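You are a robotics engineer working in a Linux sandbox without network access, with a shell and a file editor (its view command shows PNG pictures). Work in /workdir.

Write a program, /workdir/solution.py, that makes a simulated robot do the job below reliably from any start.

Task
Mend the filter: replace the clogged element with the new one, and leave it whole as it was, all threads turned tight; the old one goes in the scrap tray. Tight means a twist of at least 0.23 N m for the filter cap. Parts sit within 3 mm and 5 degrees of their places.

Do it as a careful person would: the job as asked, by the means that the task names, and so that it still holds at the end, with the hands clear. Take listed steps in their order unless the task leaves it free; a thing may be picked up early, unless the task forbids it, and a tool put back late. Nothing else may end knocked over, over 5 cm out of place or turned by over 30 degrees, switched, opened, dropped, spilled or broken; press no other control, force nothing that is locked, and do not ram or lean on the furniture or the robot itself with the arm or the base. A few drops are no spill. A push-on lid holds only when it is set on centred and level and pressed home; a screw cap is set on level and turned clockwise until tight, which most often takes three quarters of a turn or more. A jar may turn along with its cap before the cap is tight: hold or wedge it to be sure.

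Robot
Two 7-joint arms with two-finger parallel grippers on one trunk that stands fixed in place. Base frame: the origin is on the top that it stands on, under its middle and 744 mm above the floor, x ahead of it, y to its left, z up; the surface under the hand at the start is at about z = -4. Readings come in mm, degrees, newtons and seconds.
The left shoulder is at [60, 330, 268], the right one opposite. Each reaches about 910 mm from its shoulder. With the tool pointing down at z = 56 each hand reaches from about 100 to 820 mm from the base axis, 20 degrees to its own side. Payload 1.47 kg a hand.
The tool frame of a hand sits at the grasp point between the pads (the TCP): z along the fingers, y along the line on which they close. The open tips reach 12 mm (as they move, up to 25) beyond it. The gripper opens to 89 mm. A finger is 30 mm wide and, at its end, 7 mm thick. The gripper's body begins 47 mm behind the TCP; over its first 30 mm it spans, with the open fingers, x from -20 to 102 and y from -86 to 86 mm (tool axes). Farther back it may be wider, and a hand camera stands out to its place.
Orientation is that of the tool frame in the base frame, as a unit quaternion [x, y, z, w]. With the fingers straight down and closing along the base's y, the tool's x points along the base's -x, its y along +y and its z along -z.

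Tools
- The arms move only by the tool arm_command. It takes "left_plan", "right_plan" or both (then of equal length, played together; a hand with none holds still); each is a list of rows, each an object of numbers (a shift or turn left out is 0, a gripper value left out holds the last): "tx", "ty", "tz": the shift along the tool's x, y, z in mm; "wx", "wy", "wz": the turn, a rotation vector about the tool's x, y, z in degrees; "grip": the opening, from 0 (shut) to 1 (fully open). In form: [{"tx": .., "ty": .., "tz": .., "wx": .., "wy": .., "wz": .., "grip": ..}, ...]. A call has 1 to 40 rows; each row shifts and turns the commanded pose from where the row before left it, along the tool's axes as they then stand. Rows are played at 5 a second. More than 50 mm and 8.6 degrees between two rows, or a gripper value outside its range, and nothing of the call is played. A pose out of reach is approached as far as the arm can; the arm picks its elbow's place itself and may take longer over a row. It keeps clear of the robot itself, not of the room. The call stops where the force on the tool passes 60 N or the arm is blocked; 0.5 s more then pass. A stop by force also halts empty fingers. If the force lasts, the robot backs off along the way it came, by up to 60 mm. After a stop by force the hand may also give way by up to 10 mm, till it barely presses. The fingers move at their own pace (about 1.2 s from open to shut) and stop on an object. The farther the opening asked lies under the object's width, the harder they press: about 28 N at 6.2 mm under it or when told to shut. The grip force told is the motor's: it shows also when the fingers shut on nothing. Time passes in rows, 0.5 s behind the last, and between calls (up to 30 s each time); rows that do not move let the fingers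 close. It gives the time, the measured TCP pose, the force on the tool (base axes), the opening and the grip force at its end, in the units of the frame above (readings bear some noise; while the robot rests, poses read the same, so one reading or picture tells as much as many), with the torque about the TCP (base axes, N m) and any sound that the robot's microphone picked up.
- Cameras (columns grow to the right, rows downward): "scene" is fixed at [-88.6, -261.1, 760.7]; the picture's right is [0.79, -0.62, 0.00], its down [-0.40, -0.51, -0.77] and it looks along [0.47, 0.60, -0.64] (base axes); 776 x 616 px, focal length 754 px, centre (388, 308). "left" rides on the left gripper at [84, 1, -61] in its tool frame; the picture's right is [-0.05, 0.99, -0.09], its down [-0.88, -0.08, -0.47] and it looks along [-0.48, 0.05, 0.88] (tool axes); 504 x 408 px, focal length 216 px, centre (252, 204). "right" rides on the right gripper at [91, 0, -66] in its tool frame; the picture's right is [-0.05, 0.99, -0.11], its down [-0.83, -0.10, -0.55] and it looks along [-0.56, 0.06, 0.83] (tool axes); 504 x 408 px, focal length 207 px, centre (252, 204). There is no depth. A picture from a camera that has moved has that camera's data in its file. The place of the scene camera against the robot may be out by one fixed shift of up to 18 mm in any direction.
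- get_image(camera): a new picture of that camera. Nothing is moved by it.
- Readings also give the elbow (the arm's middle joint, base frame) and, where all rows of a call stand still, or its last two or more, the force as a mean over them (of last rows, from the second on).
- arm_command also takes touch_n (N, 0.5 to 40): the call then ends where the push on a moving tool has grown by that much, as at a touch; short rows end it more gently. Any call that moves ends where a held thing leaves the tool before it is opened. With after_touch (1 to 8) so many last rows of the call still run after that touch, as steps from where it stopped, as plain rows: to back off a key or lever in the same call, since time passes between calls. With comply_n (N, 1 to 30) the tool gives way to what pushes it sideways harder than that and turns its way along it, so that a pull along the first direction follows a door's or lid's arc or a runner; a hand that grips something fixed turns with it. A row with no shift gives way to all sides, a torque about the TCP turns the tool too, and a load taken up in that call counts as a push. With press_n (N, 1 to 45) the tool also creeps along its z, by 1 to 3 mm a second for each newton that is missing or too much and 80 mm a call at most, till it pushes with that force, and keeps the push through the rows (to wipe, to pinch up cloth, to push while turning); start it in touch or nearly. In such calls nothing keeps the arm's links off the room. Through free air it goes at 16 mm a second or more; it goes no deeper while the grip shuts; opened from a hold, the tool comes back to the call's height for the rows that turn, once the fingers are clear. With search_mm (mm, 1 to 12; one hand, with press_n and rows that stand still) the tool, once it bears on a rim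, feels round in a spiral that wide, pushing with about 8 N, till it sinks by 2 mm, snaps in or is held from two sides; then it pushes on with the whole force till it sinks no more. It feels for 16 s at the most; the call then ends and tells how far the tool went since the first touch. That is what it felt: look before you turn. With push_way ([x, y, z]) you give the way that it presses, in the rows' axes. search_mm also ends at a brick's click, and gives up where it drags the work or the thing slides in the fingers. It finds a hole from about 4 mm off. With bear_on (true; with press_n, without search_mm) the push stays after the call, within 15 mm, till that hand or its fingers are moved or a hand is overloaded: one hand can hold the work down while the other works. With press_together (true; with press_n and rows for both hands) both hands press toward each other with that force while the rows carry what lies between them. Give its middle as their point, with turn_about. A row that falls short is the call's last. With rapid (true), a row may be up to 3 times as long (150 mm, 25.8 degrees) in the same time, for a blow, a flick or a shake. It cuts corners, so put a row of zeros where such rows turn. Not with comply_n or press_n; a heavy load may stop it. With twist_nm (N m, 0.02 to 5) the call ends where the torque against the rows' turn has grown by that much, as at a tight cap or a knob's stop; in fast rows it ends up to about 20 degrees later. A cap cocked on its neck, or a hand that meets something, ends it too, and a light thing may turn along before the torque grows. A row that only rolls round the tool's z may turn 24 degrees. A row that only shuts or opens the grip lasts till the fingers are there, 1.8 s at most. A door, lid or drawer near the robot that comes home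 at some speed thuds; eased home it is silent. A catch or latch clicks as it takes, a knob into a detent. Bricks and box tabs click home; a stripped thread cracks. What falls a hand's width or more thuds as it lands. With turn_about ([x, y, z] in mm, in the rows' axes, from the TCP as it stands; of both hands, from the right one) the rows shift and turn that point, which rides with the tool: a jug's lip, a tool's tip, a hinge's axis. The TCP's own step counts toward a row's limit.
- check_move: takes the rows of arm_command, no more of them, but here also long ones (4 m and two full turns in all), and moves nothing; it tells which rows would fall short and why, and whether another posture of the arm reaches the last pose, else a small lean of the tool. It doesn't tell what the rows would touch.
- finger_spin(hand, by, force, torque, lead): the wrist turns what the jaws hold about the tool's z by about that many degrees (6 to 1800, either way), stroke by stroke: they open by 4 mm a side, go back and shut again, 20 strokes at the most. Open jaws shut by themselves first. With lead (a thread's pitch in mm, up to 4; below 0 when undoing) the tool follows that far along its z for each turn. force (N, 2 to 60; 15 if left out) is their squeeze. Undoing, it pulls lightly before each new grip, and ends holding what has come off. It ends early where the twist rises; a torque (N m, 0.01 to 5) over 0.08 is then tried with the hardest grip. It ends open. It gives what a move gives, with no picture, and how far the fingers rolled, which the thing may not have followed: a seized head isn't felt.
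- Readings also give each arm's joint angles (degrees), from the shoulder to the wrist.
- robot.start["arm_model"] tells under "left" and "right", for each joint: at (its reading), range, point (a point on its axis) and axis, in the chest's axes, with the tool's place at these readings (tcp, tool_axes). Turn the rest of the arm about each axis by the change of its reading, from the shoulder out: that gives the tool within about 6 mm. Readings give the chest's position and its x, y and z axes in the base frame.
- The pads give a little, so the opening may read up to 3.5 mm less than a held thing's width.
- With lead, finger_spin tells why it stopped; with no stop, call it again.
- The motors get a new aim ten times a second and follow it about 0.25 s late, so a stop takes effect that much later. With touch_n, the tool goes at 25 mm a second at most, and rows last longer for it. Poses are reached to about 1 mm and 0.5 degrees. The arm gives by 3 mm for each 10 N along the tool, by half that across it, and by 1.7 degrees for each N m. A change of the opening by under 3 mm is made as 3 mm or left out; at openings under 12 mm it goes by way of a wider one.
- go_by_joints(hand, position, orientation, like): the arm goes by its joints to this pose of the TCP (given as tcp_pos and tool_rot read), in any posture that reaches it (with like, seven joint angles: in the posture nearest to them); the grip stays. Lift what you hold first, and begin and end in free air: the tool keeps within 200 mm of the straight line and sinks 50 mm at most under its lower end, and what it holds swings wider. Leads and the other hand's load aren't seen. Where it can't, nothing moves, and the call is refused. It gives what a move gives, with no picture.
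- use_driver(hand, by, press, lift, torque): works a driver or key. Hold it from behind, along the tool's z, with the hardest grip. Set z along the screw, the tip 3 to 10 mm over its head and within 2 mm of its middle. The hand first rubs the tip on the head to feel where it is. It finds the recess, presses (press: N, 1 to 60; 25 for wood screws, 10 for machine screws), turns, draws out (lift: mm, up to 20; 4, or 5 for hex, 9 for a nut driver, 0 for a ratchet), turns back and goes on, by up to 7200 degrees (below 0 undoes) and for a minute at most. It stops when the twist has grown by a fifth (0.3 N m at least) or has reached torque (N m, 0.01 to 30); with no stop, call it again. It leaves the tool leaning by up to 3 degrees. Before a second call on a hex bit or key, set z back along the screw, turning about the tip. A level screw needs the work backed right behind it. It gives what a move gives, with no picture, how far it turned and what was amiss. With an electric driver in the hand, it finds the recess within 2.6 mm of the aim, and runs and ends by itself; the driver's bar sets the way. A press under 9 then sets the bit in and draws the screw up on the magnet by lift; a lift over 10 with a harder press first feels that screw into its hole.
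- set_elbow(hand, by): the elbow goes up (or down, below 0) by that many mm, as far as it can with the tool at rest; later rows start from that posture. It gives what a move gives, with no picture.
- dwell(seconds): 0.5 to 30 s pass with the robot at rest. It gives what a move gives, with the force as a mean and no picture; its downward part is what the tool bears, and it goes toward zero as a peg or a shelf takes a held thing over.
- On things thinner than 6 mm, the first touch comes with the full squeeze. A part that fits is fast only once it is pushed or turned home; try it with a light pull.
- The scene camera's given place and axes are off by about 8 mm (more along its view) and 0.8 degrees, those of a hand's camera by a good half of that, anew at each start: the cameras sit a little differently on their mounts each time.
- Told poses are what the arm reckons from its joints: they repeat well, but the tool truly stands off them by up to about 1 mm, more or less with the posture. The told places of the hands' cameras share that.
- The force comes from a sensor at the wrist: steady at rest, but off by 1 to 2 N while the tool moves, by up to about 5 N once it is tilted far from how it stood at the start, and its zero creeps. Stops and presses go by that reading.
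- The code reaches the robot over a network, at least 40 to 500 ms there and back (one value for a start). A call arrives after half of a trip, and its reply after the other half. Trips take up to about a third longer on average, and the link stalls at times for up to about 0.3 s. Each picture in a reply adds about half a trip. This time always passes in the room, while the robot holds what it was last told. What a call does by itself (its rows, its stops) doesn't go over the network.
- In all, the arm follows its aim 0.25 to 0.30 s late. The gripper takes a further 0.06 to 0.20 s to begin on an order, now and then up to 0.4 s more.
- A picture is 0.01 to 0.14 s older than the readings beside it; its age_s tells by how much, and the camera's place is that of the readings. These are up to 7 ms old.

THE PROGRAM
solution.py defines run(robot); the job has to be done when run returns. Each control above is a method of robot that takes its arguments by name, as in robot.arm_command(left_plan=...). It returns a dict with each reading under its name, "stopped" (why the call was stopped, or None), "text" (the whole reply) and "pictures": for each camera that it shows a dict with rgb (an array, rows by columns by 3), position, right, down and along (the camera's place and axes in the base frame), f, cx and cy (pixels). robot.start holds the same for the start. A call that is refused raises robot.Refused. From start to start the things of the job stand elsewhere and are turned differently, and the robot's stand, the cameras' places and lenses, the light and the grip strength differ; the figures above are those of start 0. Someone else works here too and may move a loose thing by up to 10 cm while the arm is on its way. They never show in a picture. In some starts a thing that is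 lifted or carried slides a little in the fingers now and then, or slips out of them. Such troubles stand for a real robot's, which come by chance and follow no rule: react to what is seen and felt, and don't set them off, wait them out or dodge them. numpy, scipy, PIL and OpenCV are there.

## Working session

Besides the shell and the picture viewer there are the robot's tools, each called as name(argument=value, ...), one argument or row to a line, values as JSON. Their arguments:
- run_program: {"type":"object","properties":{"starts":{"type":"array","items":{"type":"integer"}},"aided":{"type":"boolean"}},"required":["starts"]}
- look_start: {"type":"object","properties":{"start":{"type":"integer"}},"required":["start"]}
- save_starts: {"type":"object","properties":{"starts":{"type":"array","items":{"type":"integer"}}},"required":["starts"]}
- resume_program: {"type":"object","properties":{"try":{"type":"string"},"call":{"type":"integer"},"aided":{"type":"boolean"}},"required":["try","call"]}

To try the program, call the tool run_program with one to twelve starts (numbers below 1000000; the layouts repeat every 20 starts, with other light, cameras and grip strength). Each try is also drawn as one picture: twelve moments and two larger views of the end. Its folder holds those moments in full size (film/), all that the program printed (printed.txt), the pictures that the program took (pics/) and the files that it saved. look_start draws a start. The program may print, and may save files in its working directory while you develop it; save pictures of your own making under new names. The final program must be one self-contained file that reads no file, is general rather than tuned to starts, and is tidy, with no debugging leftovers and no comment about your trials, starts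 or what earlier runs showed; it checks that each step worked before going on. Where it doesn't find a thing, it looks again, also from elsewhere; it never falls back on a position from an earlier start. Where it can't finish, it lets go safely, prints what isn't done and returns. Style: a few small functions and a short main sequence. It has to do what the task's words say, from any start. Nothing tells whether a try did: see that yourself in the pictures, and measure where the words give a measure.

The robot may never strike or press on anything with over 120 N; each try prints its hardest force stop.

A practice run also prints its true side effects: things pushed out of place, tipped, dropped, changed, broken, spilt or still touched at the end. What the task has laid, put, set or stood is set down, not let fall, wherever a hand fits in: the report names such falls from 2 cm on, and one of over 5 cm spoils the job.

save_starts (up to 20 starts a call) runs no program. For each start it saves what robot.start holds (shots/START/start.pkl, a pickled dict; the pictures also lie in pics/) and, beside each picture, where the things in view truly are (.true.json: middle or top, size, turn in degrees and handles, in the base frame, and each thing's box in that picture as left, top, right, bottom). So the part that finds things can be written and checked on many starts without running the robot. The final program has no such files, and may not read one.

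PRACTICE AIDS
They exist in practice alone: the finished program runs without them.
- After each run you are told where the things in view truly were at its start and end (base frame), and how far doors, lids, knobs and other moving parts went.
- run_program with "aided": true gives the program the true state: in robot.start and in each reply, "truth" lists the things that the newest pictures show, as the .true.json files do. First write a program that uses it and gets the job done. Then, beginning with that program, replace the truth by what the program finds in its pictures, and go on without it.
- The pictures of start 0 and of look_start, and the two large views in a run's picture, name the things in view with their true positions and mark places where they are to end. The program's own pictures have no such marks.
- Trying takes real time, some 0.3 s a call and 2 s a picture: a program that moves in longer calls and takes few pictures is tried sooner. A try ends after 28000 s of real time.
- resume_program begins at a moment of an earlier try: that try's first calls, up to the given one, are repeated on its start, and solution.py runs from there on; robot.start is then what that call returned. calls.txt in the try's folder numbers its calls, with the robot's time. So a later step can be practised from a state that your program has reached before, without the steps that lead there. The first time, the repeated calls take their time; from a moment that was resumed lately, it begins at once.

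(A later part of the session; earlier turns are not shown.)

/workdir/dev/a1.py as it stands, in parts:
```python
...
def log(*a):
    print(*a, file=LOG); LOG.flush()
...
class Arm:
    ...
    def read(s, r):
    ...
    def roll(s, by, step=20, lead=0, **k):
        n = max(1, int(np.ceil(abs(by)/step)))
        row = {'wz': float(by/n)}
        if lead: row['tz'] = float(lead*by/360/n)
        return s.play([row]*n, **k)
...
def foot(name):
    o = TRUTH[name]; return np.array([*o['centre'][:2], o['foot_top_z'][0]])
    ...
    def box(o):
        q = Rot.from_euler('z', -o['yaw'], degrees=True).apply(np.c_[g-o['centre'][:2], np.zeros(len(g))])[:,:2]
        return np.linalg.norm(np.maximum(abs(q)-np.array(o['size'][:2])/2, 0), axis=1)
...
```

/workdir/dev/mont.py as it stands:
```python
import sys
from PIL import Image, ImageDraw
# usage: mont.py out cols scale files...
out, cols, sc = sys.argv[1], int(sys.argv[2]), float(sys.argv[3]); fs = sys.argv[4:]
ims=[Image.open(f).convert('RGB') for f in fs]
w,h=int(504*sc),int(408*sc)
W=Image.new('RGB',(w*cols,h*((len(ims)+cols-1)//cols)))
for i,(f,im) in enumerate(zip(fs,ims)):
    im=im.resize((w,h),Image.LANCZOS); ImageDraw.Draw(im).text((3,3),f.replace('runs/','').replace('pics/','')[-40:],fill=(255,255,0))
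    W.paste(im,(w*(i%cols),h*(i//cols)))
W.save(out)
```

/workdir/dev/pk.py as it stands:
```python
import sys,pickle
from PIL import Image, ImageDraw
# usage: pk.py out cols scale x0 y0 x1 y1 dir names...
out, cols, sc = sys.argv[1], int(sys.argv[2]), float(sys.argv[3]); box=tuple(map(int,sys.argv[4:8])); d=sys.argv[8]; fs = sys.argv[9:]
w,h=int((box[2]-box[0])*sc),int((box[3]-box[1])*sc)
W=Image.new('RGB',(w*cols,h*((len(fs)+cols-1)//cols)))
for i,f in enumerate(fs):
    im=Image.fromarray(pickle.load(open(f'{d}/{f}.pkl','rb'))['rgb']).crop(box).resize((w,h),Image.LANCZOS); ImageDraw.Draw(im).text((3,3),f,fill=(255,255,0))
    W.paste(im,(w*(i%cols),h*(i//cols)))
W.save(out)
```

```bash
cd /workdir && grep -v "hardest" runs/009_start23/printed.txt | cut -c1-150 | head; grep -A9 "grip clogged" runs/009_start23/log.txt | sed 's/, /,/g' | cut -c1-200; echo; tail -7 runs/009_start26/log.txt | sed 's/, /,/g'| cut -c1-160; echo; grep -h "^park" runs/009_start3[25]/log.txt | sed 's/, /,/g'; head -4 runs/009_start32/printed.txt; for s in 31 33 24 23; do grep -h "^screw.*STOP\|^slow" runs/009_start$s/log.txt | sed 's/pos .* yl/yl/; s/ w .*\]//; s/F .* T//' | tr '\n' ';'; echo; done; python3 dev/pk.py pics/t.png 4 0.95 0 0 504 408 runs 009_start26/$(cd runs/009_start26; ls *grip_filter* | tail -1 | sed 's/.pkl//;s/ /?/') 2>/dev/null; python3 dev/mont.py pics/t.png 3 1.2 $(ls runs/009_start26/pics/*.png | tail -3) runs/009_start32/film/11*.png runs/009_start35/film/11*.png runs/009_start23/film/11*.png
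```

```text
SLID up strainer [-0.2 -0.2 82.8] 0 131.2
EVENT 131.7 stopped in row 1 (right hand): the held thing left the tool; the commanded pose is now the measured one []
SLID over strainer [  1.5  -0.2 -40.5] 9 247.7
EVENT 268.9 None ['[-4.4, 1.4, -0.1]']
SLID over retainer [ 2.   0.8 11.2] 32 292.8
grip clogged element t 164.0 pos [316.4,-92.3,100.9] yl 42.5 20.0 F [-0.4,0.3,0.0] T [0.01,-0.09,-0.01] w 56.7 27.3 j [70,-22,-36,166,-40,15,29] 
lifted t 167.7 pos [316.2,-92.0,220.7] yl 42.5 20.0 F [-0.3,0.0,-1.0] T [0.02,-0.04,0.0] w 56.7 27.5 j [74,-44,-30,157,-32,46,24] 
  inhand up clogged element [ 0.7 -0.4  0. ] 0
over t 173.9 pos [166.3,-172.6,104.4] yl 206.3 20.2 F [-0.7,0.0,-0.8] T [0.03,-0.09,0.0] w 56.7 27.8 j [123,-95,-73,158,-56,105,-100] 
  inhand over clogged element [ 0.6  0.  -0.3] 0
put clogged element exp [ 165.9 -173.1   59.9] t 179.0 pos [165.6,-173.4,59.6] yl 206.4 19.7 F [-0.1,-0.4,0.1] T [0.0,-0.09,0.01] w 56.7 27.3 j [120,-95,-83,161,-66,102,-102] STOP
    {'name': 'clogged element','centre': [163.0,-174.0,36.0],'size': [58.0,58.0,82.0],'yaw': 66.0,'tilt': 0,'foot_top_z': [-5.0,77.0]}
hover new element t 193.2 pos [204.5,47.5,120.4] yl -0.8 0.1 F [-0.7,-0.2,0.2] T [0.04,-0.1,0.0] w 88.8 0.0 j [116,-5,-47,140,-5,43,74] 
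grip new element t 201.0 pos [204.0,47.2,64.0] yl -0.8 0.1 F [-0.3,-0.2,0.4] T [0.03,-0.03,-0.01] w 57.1 27.1 j [114,7,-45,142,8,33,64] 
lifted t 205.3 pos [204.0,47.1,219.7] yl -0.9 0.1 F [-0.4,-0.1,-0.3] T [0.02,-0.06,0.0] w 57.1 27.4 j [117,-17,-44,131,-13,62,81] 

    {'name': 'retainer','centre': [178.0,79.0,134.0],'size': [37.0,37.0,13.0],'yaw': -75.0,'tilt': 0,'foot_top_z': [127.0,140.0]}
hover filter cap t 286.2 pos [299.0,-8.6,168.7] yl -46.4 0.0 F [-0.6,-0.1,0.2] T [0.01,-0.09,0.01] w 88.8 0.1 j [77,-10,-23,137,-5,52,104] 
grip filter cap t 292.8 pos [299.3,-8.0,112.7] yl -45.9 0.1 F [-0.5,-0.1,0.7] T [-0.13,-0.05,0.01] w 40.9 27.9 j [76,-3,-23,141,-2,42,101] 
EVENT t 296.0 pos [298.7,-8.2,189.4] yl -45.9 0.1 F [-0.7,-0.1,-0.1] T [0.01,-0.11,0.0] w 0.0 17.9 j [79,-12,-24,135,-6,56,104] STOP
     stopped in row 5 (right hand): the held thing left the tool; the commanded pose is now the measured one {}
lifted t 296.0 pos [298.7,-8.2,189.4] yl -45.9 0.1 F [-0.7,-0.1,-0.1] T [0.01,-0.11,0.0] w 0.0 17.9 j [79,-12,-24,135,-6,56,104] STOP
  inhand up filter cap [-40.6  60.2  83.6] 90

park t 10.8 pos [235.5,629.6,420.3] yl 273.9 0.0 F [0.3,-0.3,0.1] T [0.05,0.05,0.0] w 88.8 0.1 j [-148,-50,46,104,37,112,174] 
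park t 9.7 pos [235.8,629.5,420.2] yl 274.1 0.0 F [0.1,-0.2,-0.1] T [0.03,0.0,0.0] w 88.7 0.0 j [-151,-53,46,104,39,114,172] 
EVENT 13.5 None ['row 10 (row 10: the arm would meet the other arm; short by 11.0 mm and 1.0 degrees)']
EVENT 15.0 None ['row 3 (row 3: the arm would meet the other arm; short by 18.0 mm and 0.0 degrees)']
EVENT 19.8 None ['row 2 (row 2: the arm would meet the other arm; short by 4.0 mm and 0.0 degrees)']
EVENT 21.0 None ['row 1 (row 1: the arm would meet the other arm; short by 27.0 mm and 2.0 degrees)']
screw t 393.4 yl 3.4 -0.2  [-0.01, 0.09, -0.19] STOP;slow t 397.8 yl -3.3 -0.2  [0.02, 0.07, 0.27] ;slow t 403.3 yl -11.3 -0.2  [-0.04, 0.02, 0.37] ;slow t 405.9 yl -15.3 -0.2  [0.02, 0.08, 0.06] STOP;
screw t 385.2 yl 96.8 -0.2  [-0.02, -0.03, -0.11] STOP;slow t 389.2 yl 89.6 -0.2  [-0.06, 0.0, 0.21] ;slow t 393.2 yl 81.9 -0.2  [0.02, 0.03, 0.31] ;slow t 396.6 yl 76.4 -0.1  [-0.03, 0.02, 0.05] STOP;
screw t 372.9 yl 124.4 -0.1  [-0.07, 0.04, -0.04] STOP;slow t 376.8 yl 117.1 -0.1  [0.0, 0.0, 0.23] ;slow t 380.7 yl 109.2 0.0  [-0.02, 0.09, 0.3] ;slow t 383.1 yl 105.8 0.0  [0.01, -0.01, 0.06] STOP;
screw t 378.9 yl 84.3 0.2  [-0.02, -0.1, -0.21] STOP;slow t 383.1 yl 77.2 0.1  [0.01, -0.06, 0.25] ;slow t 386.9 yl 69.0 0.2  [0.0, -0.11, 0.29] ;slow t 388.4 yl 68.0 0.1  [0.01, -0.09, 0.04] STOP;
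```

View /workdir/pics/t.png

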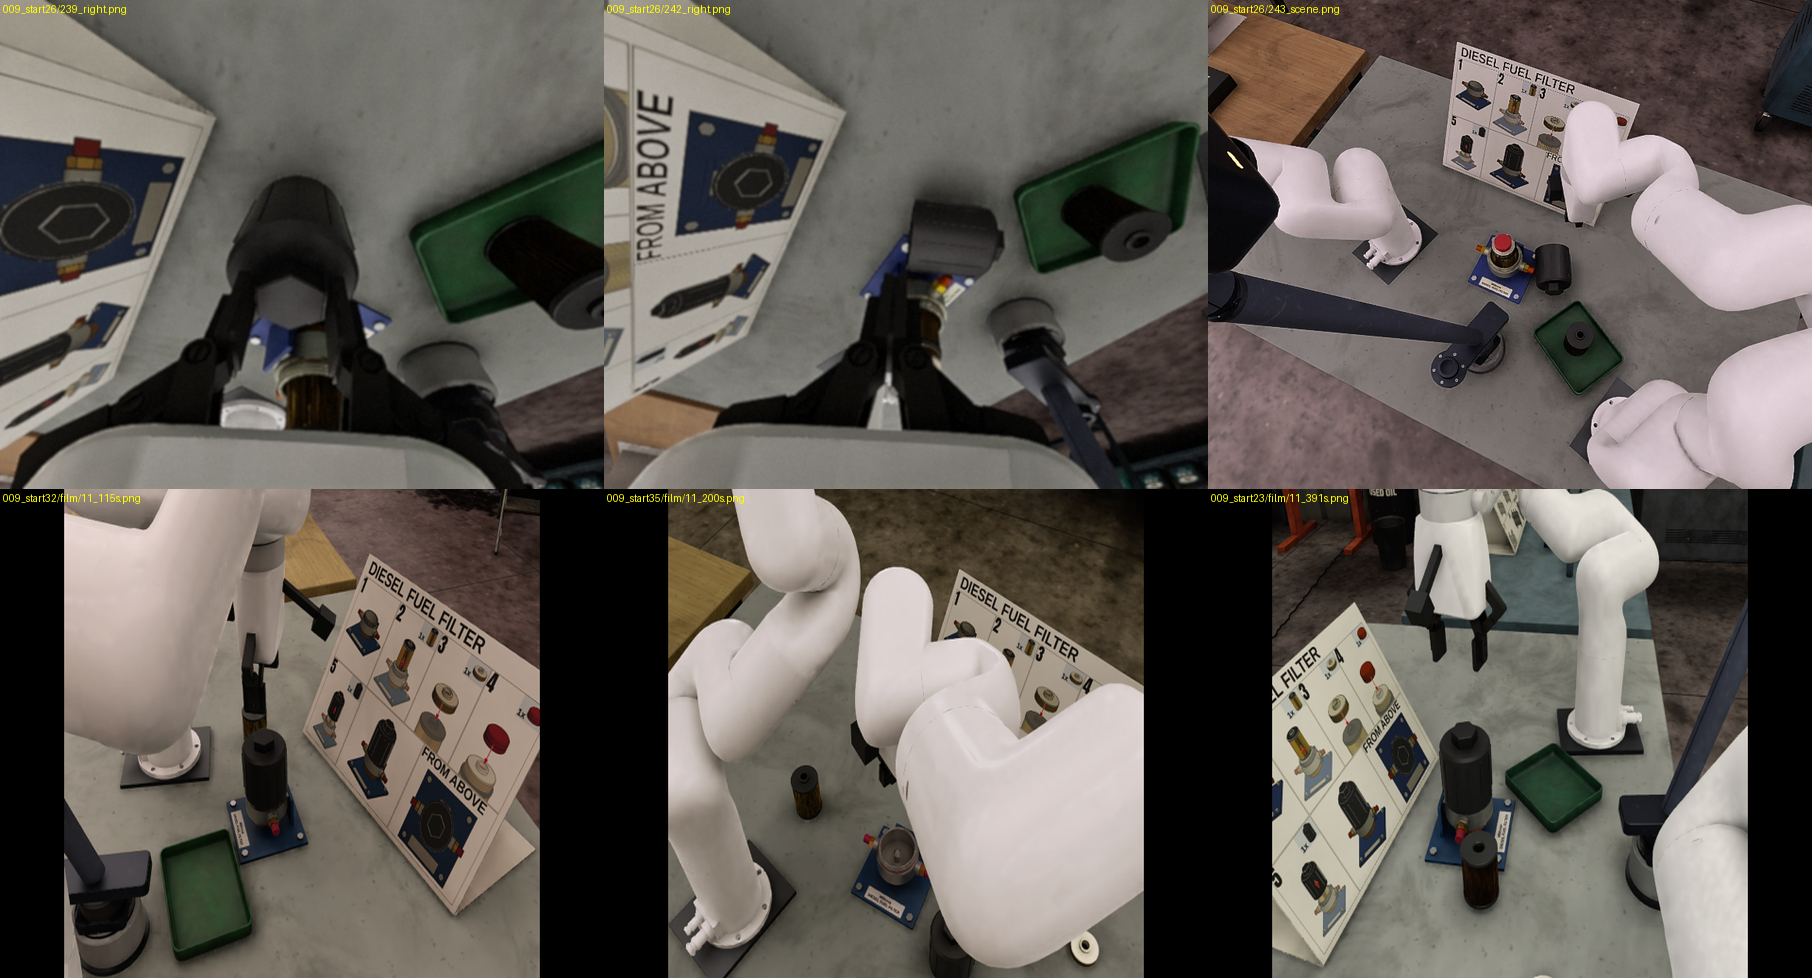

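```bash
cd /workdir && cat > dev/pk.py <<'EOF'
import sys,pickle,glob,numpy as np,os
from PIL import Image, ImageDraw
# usage: pk.py out cols scale x0 y0 x1 y1 globs...
out, cols, sc = sys.argv[1], int(sys.argv[2]), float(sys.argv[3]); box=tuple(map(int,sys.argv[4:8])); fs = [f for g in sys.argv[8:] for f in sorted(glob.glob('runs/'+g+'*.pkl'))]
w,h=int((box[2]-box[0])*sc),int((box[3]-box[1])*sc)
W=Image.new('RGB',(w*cols,h*((len(fs)+cols-1)//cols)))
for i,f in enumerate(fs):
    a=pickle.load(open(f,'rb'))['rgb']; a=(255*(a/255.)**float(os.environ.get('G',1))).astype(np.uint8)
    im=Image.fromarray(a).crop(box).resize((w,h),Image.LANCZOS); ImageDraw.Draw(im).text((3,3),f[5:-4],fill=(255,255,0))
    W.paste(im,(w*(i%cols),h*(i//cols)))
W.save(out)
EOF
G=0.6 python3 dev/pk.py pics/t.png 4 2.4 150 90 350 310 009_start31/005 009_start33/006 009_start24/009 009_start23/007 '009_start31/0*_grip_str' '009_start33/0*_grip_ret'; python3 - <<'EOF'
import pickle,glob,numpy as np
for d in sorted(glob.glob('/workdir/runs/00[89]*')):
    fs=sorted(glob.glob(d+'/*stack.pkl'))
    if not fs: continue
    T=pickle.load(open(fs[0],'rb'))['truth']
    if 'retainer' not in T: continue
    z0=T['new element']['foot_top_z'][0]; s=(T['filter cap']['size'][2]+T['filter cap']['size'][0]+T['new element']['size'][2]+T['new element']['size'][0])/(78+98.4+54+76.8)
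    print(d[-7:],round(s,3),[(n[:4],round(T[n]['size'][0]/s,1),((np.array(T[n]['foot_top_z'])-z0)/s).round(1).tolist()) for n in ('clogged element','strainer','retainer')])
last=None
for f in sorted(glob.glob('/workdir/runs/009_start26/*.pkl')):
    t=pickle.load(open(f,'rb'))['truth']['diesel scrap']['top']
    if t!=last: print(f[-30:],t); last=t
EOF
```

```text
start21 0.98 [('clog', 54.1, [41.8, 119.4]), ('stra', 48.0, [114.3, 131.7]), ('reta', 35.7, [126.6, 139.8])]
start23 1.068 [('clog', 54.3, [41.2, 118.0]), ('stra', 47.8, [113.3, 130.2]), ('reta', 35.6, [125.5, 138.6])]
start24 0.924 [('clog', 54.1, [42.2, 119.0]), ('stra', 47.6, [113.6, 130.9]), ('reta', 35.7, [125.5, 139.5])]
start26 1.025 [('clog', 53.6, [41.9, 119.0]), ('stra', 47.8, [114.1, 130.7]), ('reta', 36.1, [125.8, 138.5])]
start31 0.999 [('clog', 54.0, [42.0, 118.1]), ('stra', 48.0, [113.1, 130.1]), ('reta', 36.0, [125.1, 138.1])]
start33 1.016 [('clog', 54.2, [41.4, 118.2]), ('stra', 48.2, [113.2, 131.0]), ('reta', 35.4, [126.0, 138.8])]
start35 0.938 [('clog', 54.4, [41.6, 118.4]), ('stra', 48.0, [114.1, 131.2]), ('reta', 36.3, [125.9, 138.7])]
uns/009_start26/001_survey.pkl [151.0, -142.0, 2.0]
/030_after_clogged element.pkl [152.0, -142.0, 2.0]
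_start26/050_up_filter cap.pkl [135.0, -162.0, 2.0]
```

View /workdir/pics/t.png

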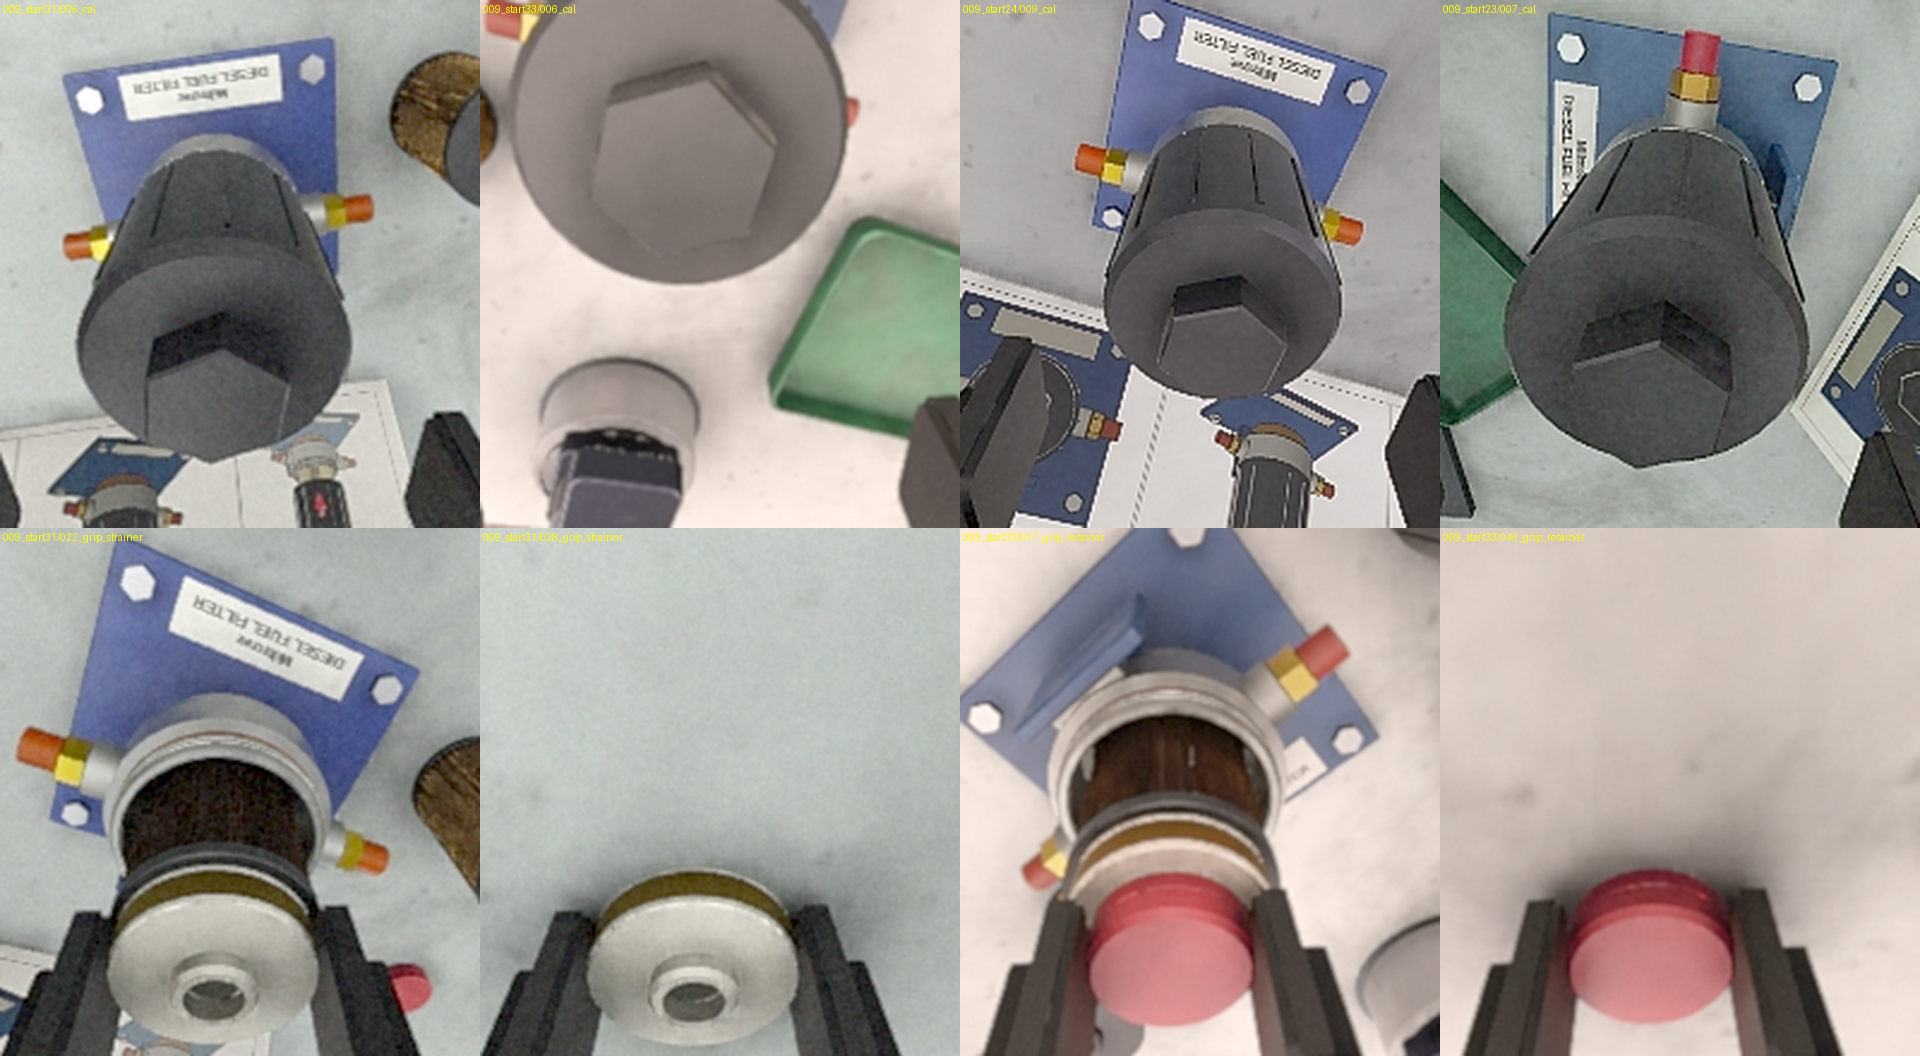

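```bash
cd /workdir && python3 dev/pk.py pics/t.png 4 0.95 0 0 504 408 '009_start31/00[12]' '009_start33/00[12]' '009_start24/00[12]' '009_start26/00[12]'; cat > dev/col.py <<'EOF'
import pickle,glob,numpy as np,cv2,json
def proj(p,P):
    d=np.array(P,float)-p['position']; z=d@p['along']
    return np.stack([p['cx']+p['f']*(d@p['right'])/z,p['cy']+p['f']*(d@p['down'])/z],-1)
def col(p,P):
    uv=proj(p,P).round().astype(int); H,W=p['rgb'].shape[:2]
    ok=(uv[:,0]>=0)&(uv[:,0]<W)&(uv[:,1]>=0)&(uv[:,1]<H*.62)
    if ok.sum()<len(P)*.3: return None
    return np.median(p['rgb'][uv[ok,1],uv[ok,0]],0)
def ring(c,r,z): a=np.linspace(0,6.2,16); return np.c_[c[0]+r*np.cos(a),c[1]+r*np.sin(a),a*0+z]
for d in sorted(glob.glob('/workdir/runs/00[89]*')):
    out={}
    for f in sorted(glob.glob(d+'/*.pkl')):
        p=pickle.load(open(f,'rb'))
        if p['side']!='right': continue
        t=np.median(p['rgb'][:200].reshape(-1,3),0); out.setdefault('table',[]).append(t); out.setdefault('body',[]).append(np.median(p['rgb'][395:,200:300].reshape(-1,3),0))
        for n,o in p['truth'].items():
            if f.endswith(('before_'+n+'.pkl','after_'+n+'.pkl')):
                c=col(p,ring(o['centre'],o['size'][0]*.38,o['foot_top_z'][1]-{'retainer':0,'filter cap':12}.get(n,5)))
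                if c is not None: out.setdefault(n[:5],[]).append(c)
    print(d[-7:],' '.join(f"{k} {np.median(v,0).astype(int).tolist()}({int(np.mean(v,1).min())}-{int(np.mean(v,1).max())})".replace(', ',',') for k,v in out.items()))
EOF
python3 dev/col.py
```

```text
start21 table [123,116,102](68-142) body [52,58,43](6-194) filte [43,39,33](36-41) retai [139,37,37](67-76) strai [194,181,146](155-182) clogg [39,35,30](32-37) new e [34,30,25](27-32)
start23 table [117,123,116](76-135) body [72,67,62](11-188) filte [57,61,57](54-62) retai [136,63,61](69-95) strai [161,166,145](132-185) clogg [146,148,128](102-180) new e [52,55,52](40-67)
start24 table [127,124,123](97-146) body [172,164,163](137-191) filte [68,65,68](67-67) retai [145,70,58](85-118) strai [187,180,172](166-189) clogg [56,53,54](49-60) new e [57,54,56](53-57)
start26 table [107,106,99](79-117) body [140,136,128](115-184) filte [50,48,54](50-51) retai [159,59,67](93-98) strai [178,172,155](166-172) clogg [33,33,31](31-34) new e [54,54,52](52-54)
start31 table [155,162,154](139-180) body [125,122,115](8-191) filte [38,39,40](38-39) retai [135,33,35](63-74) strai [201,198,181](189-198) new e [31,33,34](32-34)
start32 table [128,126,114](104-133) body [84,66,60](11-165)
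start33 table [199,179,167](131-207) body [128,125,93](26-251) filte [109,94,89](97-98) retai [227,94,94](132-140) strai [244,216,198](200-224) clogg [70,61,58](57-70) new e [89,78,74](69-92)
start35 table [108,110,99](81-125) body [129,124,112](8-159) filte [58,55,49](54-54) retai [153,45,21](72-74) strai [225,224,207](212-225) clogg [48,46,43](39-52) new e [58,58,53](56-56)
```

View /workdir/pics/t.png

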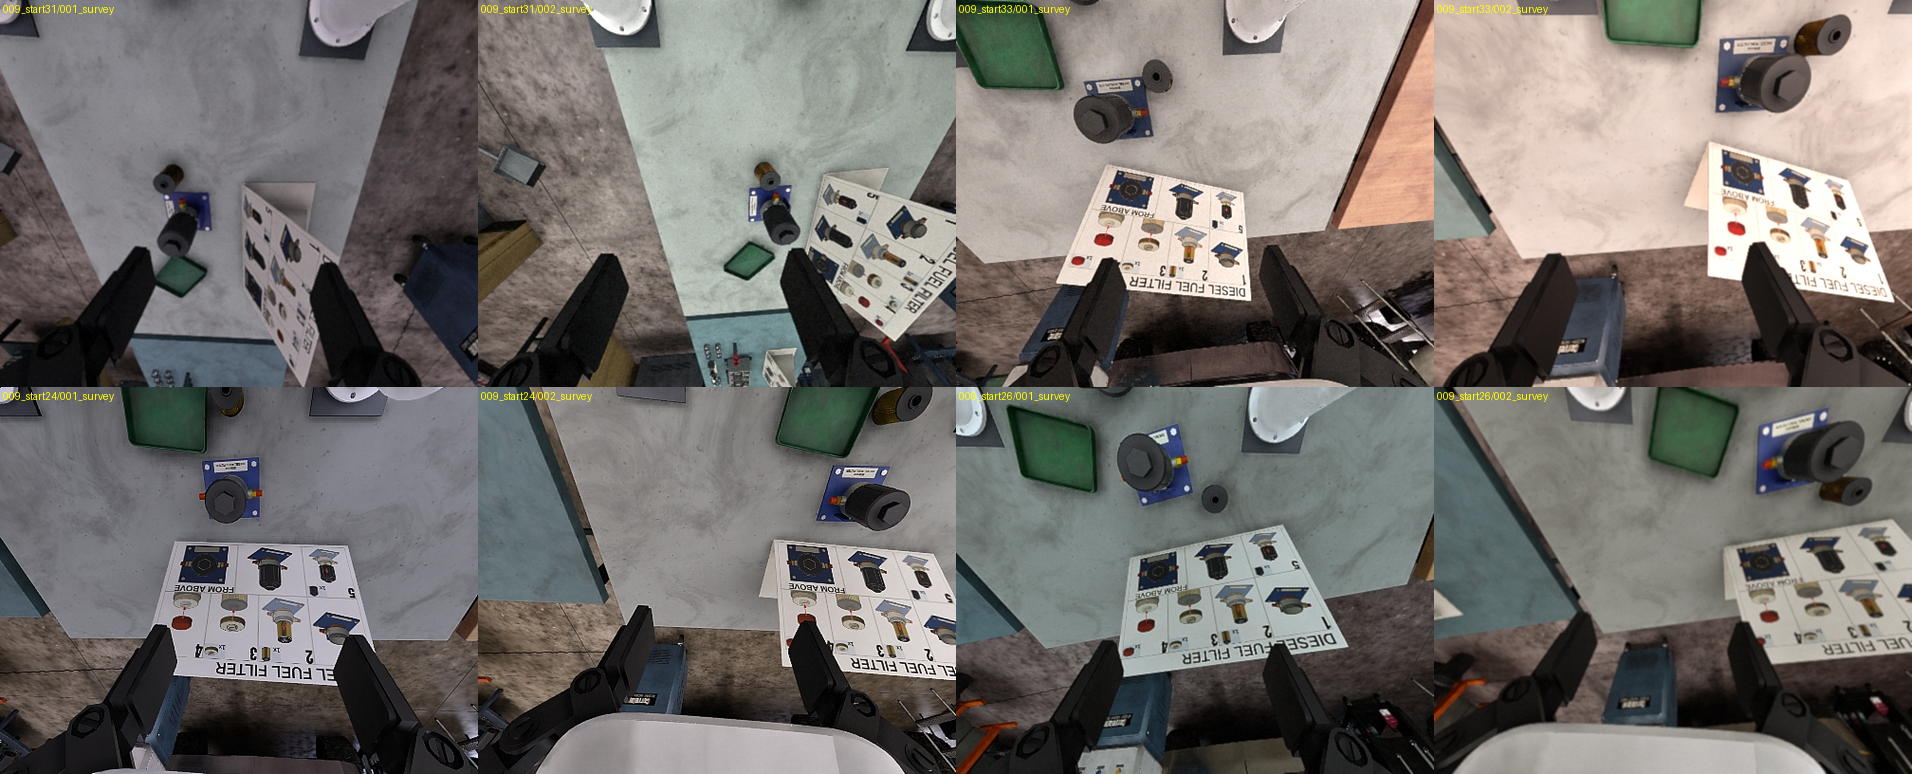

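```bash
mkdir -p /workdir/src && cd /workdir && cat > src/10_head.py <<'EOF'
"""Replace the element of a diesel fuel filter with the right arm and its hand camera.

Units are mm, degrees, N and N m in the base frame. A hand pose is (x, y, z, yaw, lean): yaw is the
heading of the camera's side of the hand, lean its tilt from the vertical about the closing line.
"""
from dataclasses import dataclass

import cv2
import numpy as np
from scipy.spatial.transform import Rotation

UP = np.array([0.0, 0.0, 1.0])
OPEN = 89.0          # widest opening of the gripper
PAD = 15.0           # half the width of a finger


class Unfinished(Exception):
    """A step can't be completed."""


# ---------------------------------------------------------------- geometry

def wrap(angle, period=360.0):
    return (angle + period / 2) % period - period / 2


def length(v):
    return np.linalg.norm(v, axis=-1)


def unit(v):
    return v / (length(v)[..., None] + 1e-9)


def dot(a, b):
    return np.sum(a * b, axis=-1, keepdims=True)


def heading(v):
    return np.degrees(np.arctan2(v[1], v[0]))


def compass(angle):
    """Level unit vectors with the given headings."""
    a = np.radians(angle)
    return np.stack([np.cos(a), np.sin(a), np.zeros_like(a)], axis=-1)


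def attitude(yaw, lean=0.0):
    return Rotation.from_euler("ZXY", [yaw, 180.0, lean], degrees=True)


def tip_reach(opening):
    """How far the finger tips stand beyond the TCP; they swing on links of 55 mm."""
    return np.sqrt(55.0 ** 2 - (opening / 2 - 9.0) ** 2) - 30.0


EOF
cat > src/20_parts.py <<'EOF'
# ---------------------------------------------------------------- the filter's parts

@dataclass(frozen=True)
class Shape:
    """A round part at the filter's nominal size; heights count from its foot."""
    colour: str
    radius: float
    body: float          # height without the boss or hex head
    height: float
    seat: float          # height of its foot over the table in the whole filter
    pinch: float         # height at which the fingers take it
    rims: tuple          # (radius, height) of the lower and the upper rim
    rings: tuple = ()    # (radius, height) of further edges on its top


CAP = Shape("dark", 39.0, 86.0, 98.4, 62.0, 93.0, ((39.0, 0.0), (38.5, 84.0)))
ELEMENT = Shape("dark", 27.0, 72.0, 76.8, 41.7, 55.0, ((27.0, 0.0), (27.0, 72.0)), ((6.0, 76.8),))
STRAINER = Shape("cream", 24.0, 12.0, 16.8, 113.7, 6.0, ((24.0, 2.0), (24.0, 12.0)), ((6.0, 16.8),))
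RETAINER = Shape("red", 18.0, 13.0, 13.0, 125.7, 6.5, ((18.0, 0.0), (18.0, 13.0)))
HEX = 40.0           # the cap's head across its flats
PITCH = 3.0          # of the cap's thread


@dataclass(eq=False)
class Part:
    """A part and where it is believed to be: the middle of its body, and its axis from foot to top."""
    name: str
    shape: Shape
    middle: np.ndarray = None
    axis: np.ndarray = None
    scale: float = 1.0

    @property
    def radius(self):
        return self.shape.radius * self.scale

    @property
    def half(self):
        return self.shape.body * self.scale / 2

    @property
    def tilt(self):
        return np.degrees(np.arccos(np.clip(self.axis[2], -1, 1)))

    @property
    def drop(self):
        """How far its lowest point lies under its middle."""
        return self.half * abs(self.axis[2]) + self.radius * length(self.axis[:2])

    def point(self, height):
        """The point of its axis at a nominal height."""
        return self.middle + self.axis * (height * self.scale - self.half)

    def at(self, middle, axis=UP, scale=None):
        return Part(self.name, self.shape, middle, axis, scale or self.scale)


EOF
cat > src/40_see.py <<'EOF'
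# ---------------------------------------------------------------- seeing

def finger_boxes(opening):
    """Corners of boxes round both fingers, their links and the gripper's body, in tool axes."""
    side, tip = opening / 2, tip_reach(opening)
    spans = [(16, side - 1, side + 8, tip - 20, tip + 1), (17, side - 1, side + 17, tip - 55, tip - 15),
             (20, side - 3, side + 30, tip - 70, tip - 48), (22, 0, side + 45, -90, tip - 62), (38, 0, 62, -110, -52)]
    return [np.array([[x, sign * y, z] for x in (-half, half) for y in (y0, y1) for z in (z0, z1)])
            for half, y0, y1, z0, z1 in spans for sign in (-1, 1)]


class View:
    """A picture of the hand camera, with colours relative to the table's."""

    def __init__(self, picture, camera, opening):
        self.camera = camera
        self.focal, self.centre = picture["f"], np.array([picture["cx"], picture["cy"]]) - 0.5
        self.told_eye = np.array(picture["position"], float)
        self.told_axes = np.array([picture["right"], picture["down"], picture["along"]], float)
        self.rot = Rotation.from_matrix(self.told_axes.T @ camera.axes)
        self.tcp = self.told_eye - self.rot.apply(camera.place)
        self.rgb = (cv2.GaussianBlur(picture["rgb"].astype(np.float32), (0, 0), 0.7) + 4) / (camera.table + 4)
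        self.clear = np.ones(self.rgb.shape[:2], np.float32)
        for box in finger_boxes(opening):
            self.cover(self.clear, self.tcp + self.rot.apply(box))
        r, g, b = cv2.split(self.rgb)
        amber = np.clip(np.log(np.minimum(r, g) / b) - 0.15, 0, 0.5)
        self.colours = {"dark": -np.log(np.maximum(np.maximum(b, 2 * g - r), 0.3)) / 0.35,
                        "red": np.log(r / np.maximum(g, 2 * g - b)) / 0.35,
                        "cream": np.log(np.maximum(np.minimum(g, r), 3 * amber)) / 0.12}

    @property
    def eye(self):
        return self.told_eye + self.rot.apply(self.camera.error[:3])

    def project(self, points):
        axes = Rotation.from_rotvec(self.camera.error[3:], degrees=True).as_matrix() @ self.told_axes
        local = (points - self.eye) @ axes.T
        return self.centre + self.focal * local[..., :2] / np.maximum(local[..., 2:], 1.0)

    def cover(self, mask, points):
        cv2.fillConvexPoly(mask, cv2.convexHull(self.project(points).round().astype(np.int32)), 0)


def sample(image, pixels):
    """The image's values at fractional pixels; zero outside it."""
    flat = pixels.reshape(-1, 2).astype(np.float32)
    padded = np.resize(flat, (len(flat) // 1000 + 1, 1000, 2))
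    values = cv2.remap(image, padded, None, cv2.INTER_LINEAR)
    return values.reshape(-1, *image.shape[2:])[:len(flat)].reshape(pixels.shape[:-1] + image.shape[2:])


def edges(part, eye):
    """Points on a part's edges, a second point beside each, and their kind: 1 outline, 0 inner, -1 unseen."""
    sight = eye - part.point(0)
    level = sight @ part.axis / part.scale
    out = sight - part.axis * dot(sight, part.axis)
    u = unit(out)
    v = np.cross(part.axis, u)
    limb = np.arccos(min(1.0, part.radius / (length(out) + 1e-6)))
    angle = np.radians(np.arange(-177.0, 180.0, 6.0))
    radial = np.outer(np.cos(angle), u) + np.outer(np.sin(angle), v)
    front = abs(angle) < limb
    (_, low), (_, high) = part.shape.rims
    kinds = [np.where(front, 0, 1) if face_seen else np.where(front, 1, -1) for face_seen in (level < low, level > high)]
    kinds += [np.full(len(angle), 0 if level > height + 30 else -1) for _, height in part.shape.rings]
    points = [part.point(height) + radial * radius * part.scale for radius, height in part.shape.rims + part.shape.rings]
    ways = [np.cross(part.axis, radial)] * len(points)
    heights = np.arange(low + 4, high - 3, 4.0)[:, None]
    for side in (-limb, limb):
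        points.append(part.point(heights) + part.radius * (np.cos(side) * u + np.sin(side) * v))
        ways.append(np.tile(part.axis, (len(heights), 1)))
        kinds.append(np.full(len(heights), 1 if limb > 0.3 else -1))
    return np.vstack(points), np.vstack(ways), np.hstack(kinds)


def across(view, points, ways):
    """Pixels of edge points, and the directions across the edge in the picture."""
    pixels = view.project(points)
    along = unit(view.project(points + 0.1 * ways) - pixels)
    return pixels, along[..., ::-1] * [1, -1]


def edge_offsets(view, part, reach):
    """Per edge point: the normal, how far along it the picture shows the edge, and a weight."""
    points, ways, kinds = edges(part, view.eye)
    pixels, normals = across(view, points, ways)
    normals *= np.where(dot(normals, pixels - view.project(part.middle)) < 0, -1, 1)
    steps = np.arange(-reach - 1, reach + 1.01, 0.5)
    lines = pixels[:, None] + steps[:, None] * normals[:, None]
    rgb, colour = sample(view.rgb, lines), sample(view.colours[part.shape.colour], lines)
    slope = length(rgb[:, 2:] - rgb[:, :-2])
    slope[(kinds[:, None] == 1) & (colour[:, 2:] > colour[:, :-2])] = 0
    before, here, after = slope[:, :-2], slope[:, 1:-1], slope[:, 2:]
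    peaks = np.where((here >= before) & (here > after), here, 0)
    best = np.arange(len(pixels)), np.argmax(peaks * np.exp(-(steps[2:-2] / reach) ** 2), axis=1)
    offsets = steps[2:-2][best[1]] + 0.25 * np.clip((after - before)[best] / ((2 * here - before - after)[best] + 1e-6), -1, 1)
    seen = (kinds >= 0) & (sample(view.clear, pixels) > 0.99)
    return normals, offsets, seen * np.clip(peaks[best] / 0.08 - 0.25, 0, 1) * np.where(kinds == 1, 1.0, 0.4)


def fit(views, model, spread, reaches=(8, 6, 4, 3, 2, 2, 2)):
    """The parameters, near zero within their spread, for which the model's edges lie on the pictures' edges."""
    spread = np.array(spread, float)
    x = np.zeros(len(spread))

    def pixels(x):
        part = model(x * spread)
        return np.vstack([view.project(edges(part, view.eye)[0]) for view in views])

    for reach in reaches:
        moved = [pixels(x + step) for step in 1e-3 * np.eye(len(x))]
        now = pixels(x)
        found = [edge_offsets(view, model(x * spread), reach) for view in views]
        normals, offsets, weights = (np.concatenate(column) for column in zip(*found))
        slopes = np.hstack([dot(other - now, normals) for other in moved]) / 1e-3
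        step = np.zeros(len(x))
        for _ in range(5):
            w = weights / (1 + ((offsets - slopes @ step) / (0.25 * reach)) ** 2)
            step = np.linalg.solve(slopes.T * w @ slopes + np.eye(len(x)), slopes.T @ (w * offsets) - x)
        x += step
    return model(x * spread)


def likeness(view, part, middles, axes, clear=None):
    """For many poses at once: the share of the part's outline that shows its colour inside and not outside."""
    ray = unit(middles - view.eye)
    u = unit(np.cross(ray, view.told_axes[0]))
    angle = np.radians(np.arange(0.0, 360.0, 30.0))[:, None]
    outward = np.cos(angle) * u[:, None] + np.sin(angle) * np.cross(ray, u)[:, None]
    upward = dot(outward, axes[:, None])
    rim = np.sign(upward) * part.half * axes[:, None] + part.radius * unit(outward - upward * axes[:, None])
    rim = np.concatenate([rim, 0.517 * (rim + np.roll(rim, 1, axis=1))], axis=1)
    outward = np.concatenate([outward, unit(outward + np.roll(outward, 1, axis=1))], axis=1)
    margin = outward * (2.0 + length(middles - view.eye)[:, None, None] / view.focal)
    colour = view.colours[part.shape.colour]
    inner, core, outer = (view.project(middles[:, None] + r) for r in (rim - margin, 0.6 * rim, rim + margin))
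    contrast = np.minimum(sample(colour, inner), sample(colour, core)) - sample(colour, outer)
    clear = view.clear if clear is None else clear
    seen = (sample(clear, inner) > 0.99) & (sample(clear, outer) > 0.99)
    return np.sum(np.clip(contrast, -0.5, 1) * seen, axis=1) / np.maximum(seen.sum(axis=1), 18)


def hex_turn(views, cap):
    """The heading, modulo 60 degrees, to which a flat of the cap's head faces."""
    turns = np.arange(0.0, 60.0)
    out = compass(turns[:, None, None] + np.arange(0.0, 360.0, 60.0)[:, None])
    ways = np.cross(UP, out)
    ring = cap.scale * HEX * (out / 2 + np.linspace(-0.26, 0.26, 11)[:, None] * ways)
    score = 0
    for view in views:
        grey = np.log(view.rgb.mean(axis=2) + 0.1)
        for height in (CAP.body, CAP.height):
            pixels, normals = across(view, cap.point(height) + ring, ways)
            profile = np.array([sample(grey, pixels + step * normals) for step in np.arange(-2.0, 2.1, 0.5)])
            step = abs(np.clip(profile[3:] - profile[:-3], -0.12, 0.12).mean(axis=-1))
            score += step.max(axis=0).sum(axis=-1)
    return heading(compass(6 * turns).T @ np.maximum(score - np.percentile(score, 75), 0)) / 6


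EOF
cat > dev/off.py <<'EOF'
import pickle,glob,sys,types
src=''.join(open(f).read() for f in sorted(glob.glob('/workdir/src/*.py')))
exec(src)
def load(f): return pickle.load(open(f,'rb'))
def old_camera(d):
    ps=[load(f) for f in sorted(glob.glob(d+'/*.pkl'))]
    ps=[p for p in ps if p['side']=='right']
    c=types.SimpleNamespace()
    c.place=np.median([Rotation.from_quat(p['rot']).inv().apply(p['position']-p['tcp']) for p in ps],0)
    c.axes=np.median([Rotation.from_quat(p['rot']).inv().apply([p['right'],p['down'],p['along']]) for p in ps],0)
    c.table=np.median(ps[0]['rgb'][:180].reshape(-1,3),0).astype(np.float32); c.error=np.zeros(6)
    return c
def overlay(view, parts, box=(140,70,360,310), sc=3, extra=None, label=''):
    im=np.clip((view.rgb/1.6)**.7*255,0,255).astype(np.uint8)
    im=cv2.resize(im[box[1]:box[3],box[0]:box[2]],None,fx=sc,fy=sc,interpolation=cv2.INTER_CUBIC)
    m=cv2.resize(view.clear[box[1]:box[3],box[0]:box[2]],None,fx=sc,fy=sc,interpolation=cv2.INTER_NEAREST).astype(np.uint8)
    cv2.drawContours(im,cv2.findContours(m,cv2.RETR_LIST,cv2.CHAIN_APPROX_NONE)[0],-1,(0,120,255),1)
    for part in parts:
        P,_,k=edges(part,view.eye)
        for uv,kk in zip((view.project(P)-box[:2]+.5)*sc-.5,k):
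            if kk>=0: cv2.circle(im,tuple(uv.round().astype(int).tolist()),1,(0,255,0) if kk else (255,255,0),-1)
    if extra is not None:
        for uv in (view.project(extra)-box[:2]+.5)*sc-.5: cv2.circle(im,tuple(uv.round().astype(int).tolist()),1,(255,0,255),-1)
    cv2.putText(im,label,(3,14),0,.5,(255,255,0),1)
    return im
def sheet(ims,cols,out='/workdir/pics/t.png'):
    while len(ims)%cols: ims=ims+[ims[0]*0]
    cv2.imwrite(out,np.vstack([np.hstack(ims[i:i+cols]) for i in range(0,len(ims),cols)])[:,:,::-1])
np.set_printoptions(precision=2,suppress=True,linewidth=200)
EOF
cat > dev/t1.py <<'EOF'
exec(open('/workdir/dev/off.py').read())
import re
ims=[]; out={}
for d in sorted(glob.glob('/workdir/runs/00[89]*')):
    if d.endswith('32'): continue
    cam=old_camera(d)
    ps=[load(f) for f in sorted(glob.glob(d+'/*cal.pkl'))]
    views=[View(p,cam,p['width']) for p in ps]
    T=ps[0]['truth']['filter cap']; L=open(d+'/log.txt').read()
    top=eval(re.search(r'touch t \S+ pos (\[.*?\])',L)[1])[2]-tip_reach(0)
    w=[float(re.search(r'grip %s .* w (\S+)'%n,L)[1]) for n in ('t','retainer','strainer','clogged')]
    cap=Part('cap',CAP,np.array([T['centre'][0]+3,T['centre'][1]-3,top]),UP)
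    def model(x):
        cam.error=x[3:]; s=T['size'][0]/78+x[2]
        return cap.at(cap.middle+[x[0],x[1],-s*(CAP.height-CAP.body/2)],UP,s)
    c=fit(views,model,[10,10,.05,3,3,3,.3,.3,.3],(12,10,8,6,4,3,2,2,2))
    t=hex_turn(views,c)
    print(d[-7:],'dxy',c.middle[:2]-T['centre'][:2],'s',round(c.scale,3),round((T['size'][0]+T['size'][2])/176.4,3),np.array(w)/c.scale,'top',round(top,1),T['foot_top_z'][1],cam.error,'hex',round(wrap(t-T['yaw'],60),1))
    out[d]=(cam.error,c.scale,c.middle)
    if d[-2:] in('31','33','23'):
        for i in (1,2): ims.append(overlay(views[i],[c],extra=c.point(CAP.height)+compass(t+30+np.arange(6)*60.)*HEX/2/.866*c.scale,sc=2.6))
sheet(ims,3); pickle.dump(out,open('/workdir/dev/cal.pkl','wb'))
EOF
time python3 dev/t1.py
```

```text
start21 dxy [ 0.23 -0.48] s 0.963 0.981 [40.92 36.45 48.61 54.63] top 156.5 157.0 [-1.51  3.38  2.45 -0.35 -0.07  0.34] hex 4.9
start23 dxy [-0.09  0.16] s 1.073 1.066 [39.52 35.42 46.6  52.85] top 165.8 166.0 [-5.87  2.99 -1.61 -0.45 -0.12  0.32] hex 5.4
start24 dxy [-0.14 -0.54] s 0.918 0.924 [40.08 36.05 47.48 53.58] top 142.0 142.0 [ -3.01  -3.51 -10.75  -0.34   0.38  -0.2 ] hex 0.1
start26 dxy [0.96 0.64] s 1.014 1.026 [40.34 35.9  47.24 54.44] top 162.6 162.0 [-4.37  2.99 -9.89 -0.57 -0.04  0.43] hex 3.0
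start31 dxy [ 0.02 -0.57] s 0.996 0.998 [39.76 35.84 47.29 53.92] top 155.8 156.0 [-4.06 -1.76  0.9  -0.04 -0.02  0.31] hex -2.4
start33 dxy [-0.62 -0.22] s 1.002 1.015 [40.34 35.94 47.92 54.71] top 162.1 163.0 [-1.24 -1.18 -0.75 -0.86 -0.    0.6 ] hex -1.4
start35 dxy [0.29 0.29] s 0.924 0.935 [40.16 36.48 47.08 53.36] top 144.6 144.0 [ 3.64  0.19 -6.23 -0.02 -0.01 -0.02] hex 0.3
real	0m2.912s
user	0m1.849s
sys	0m0.478s
```

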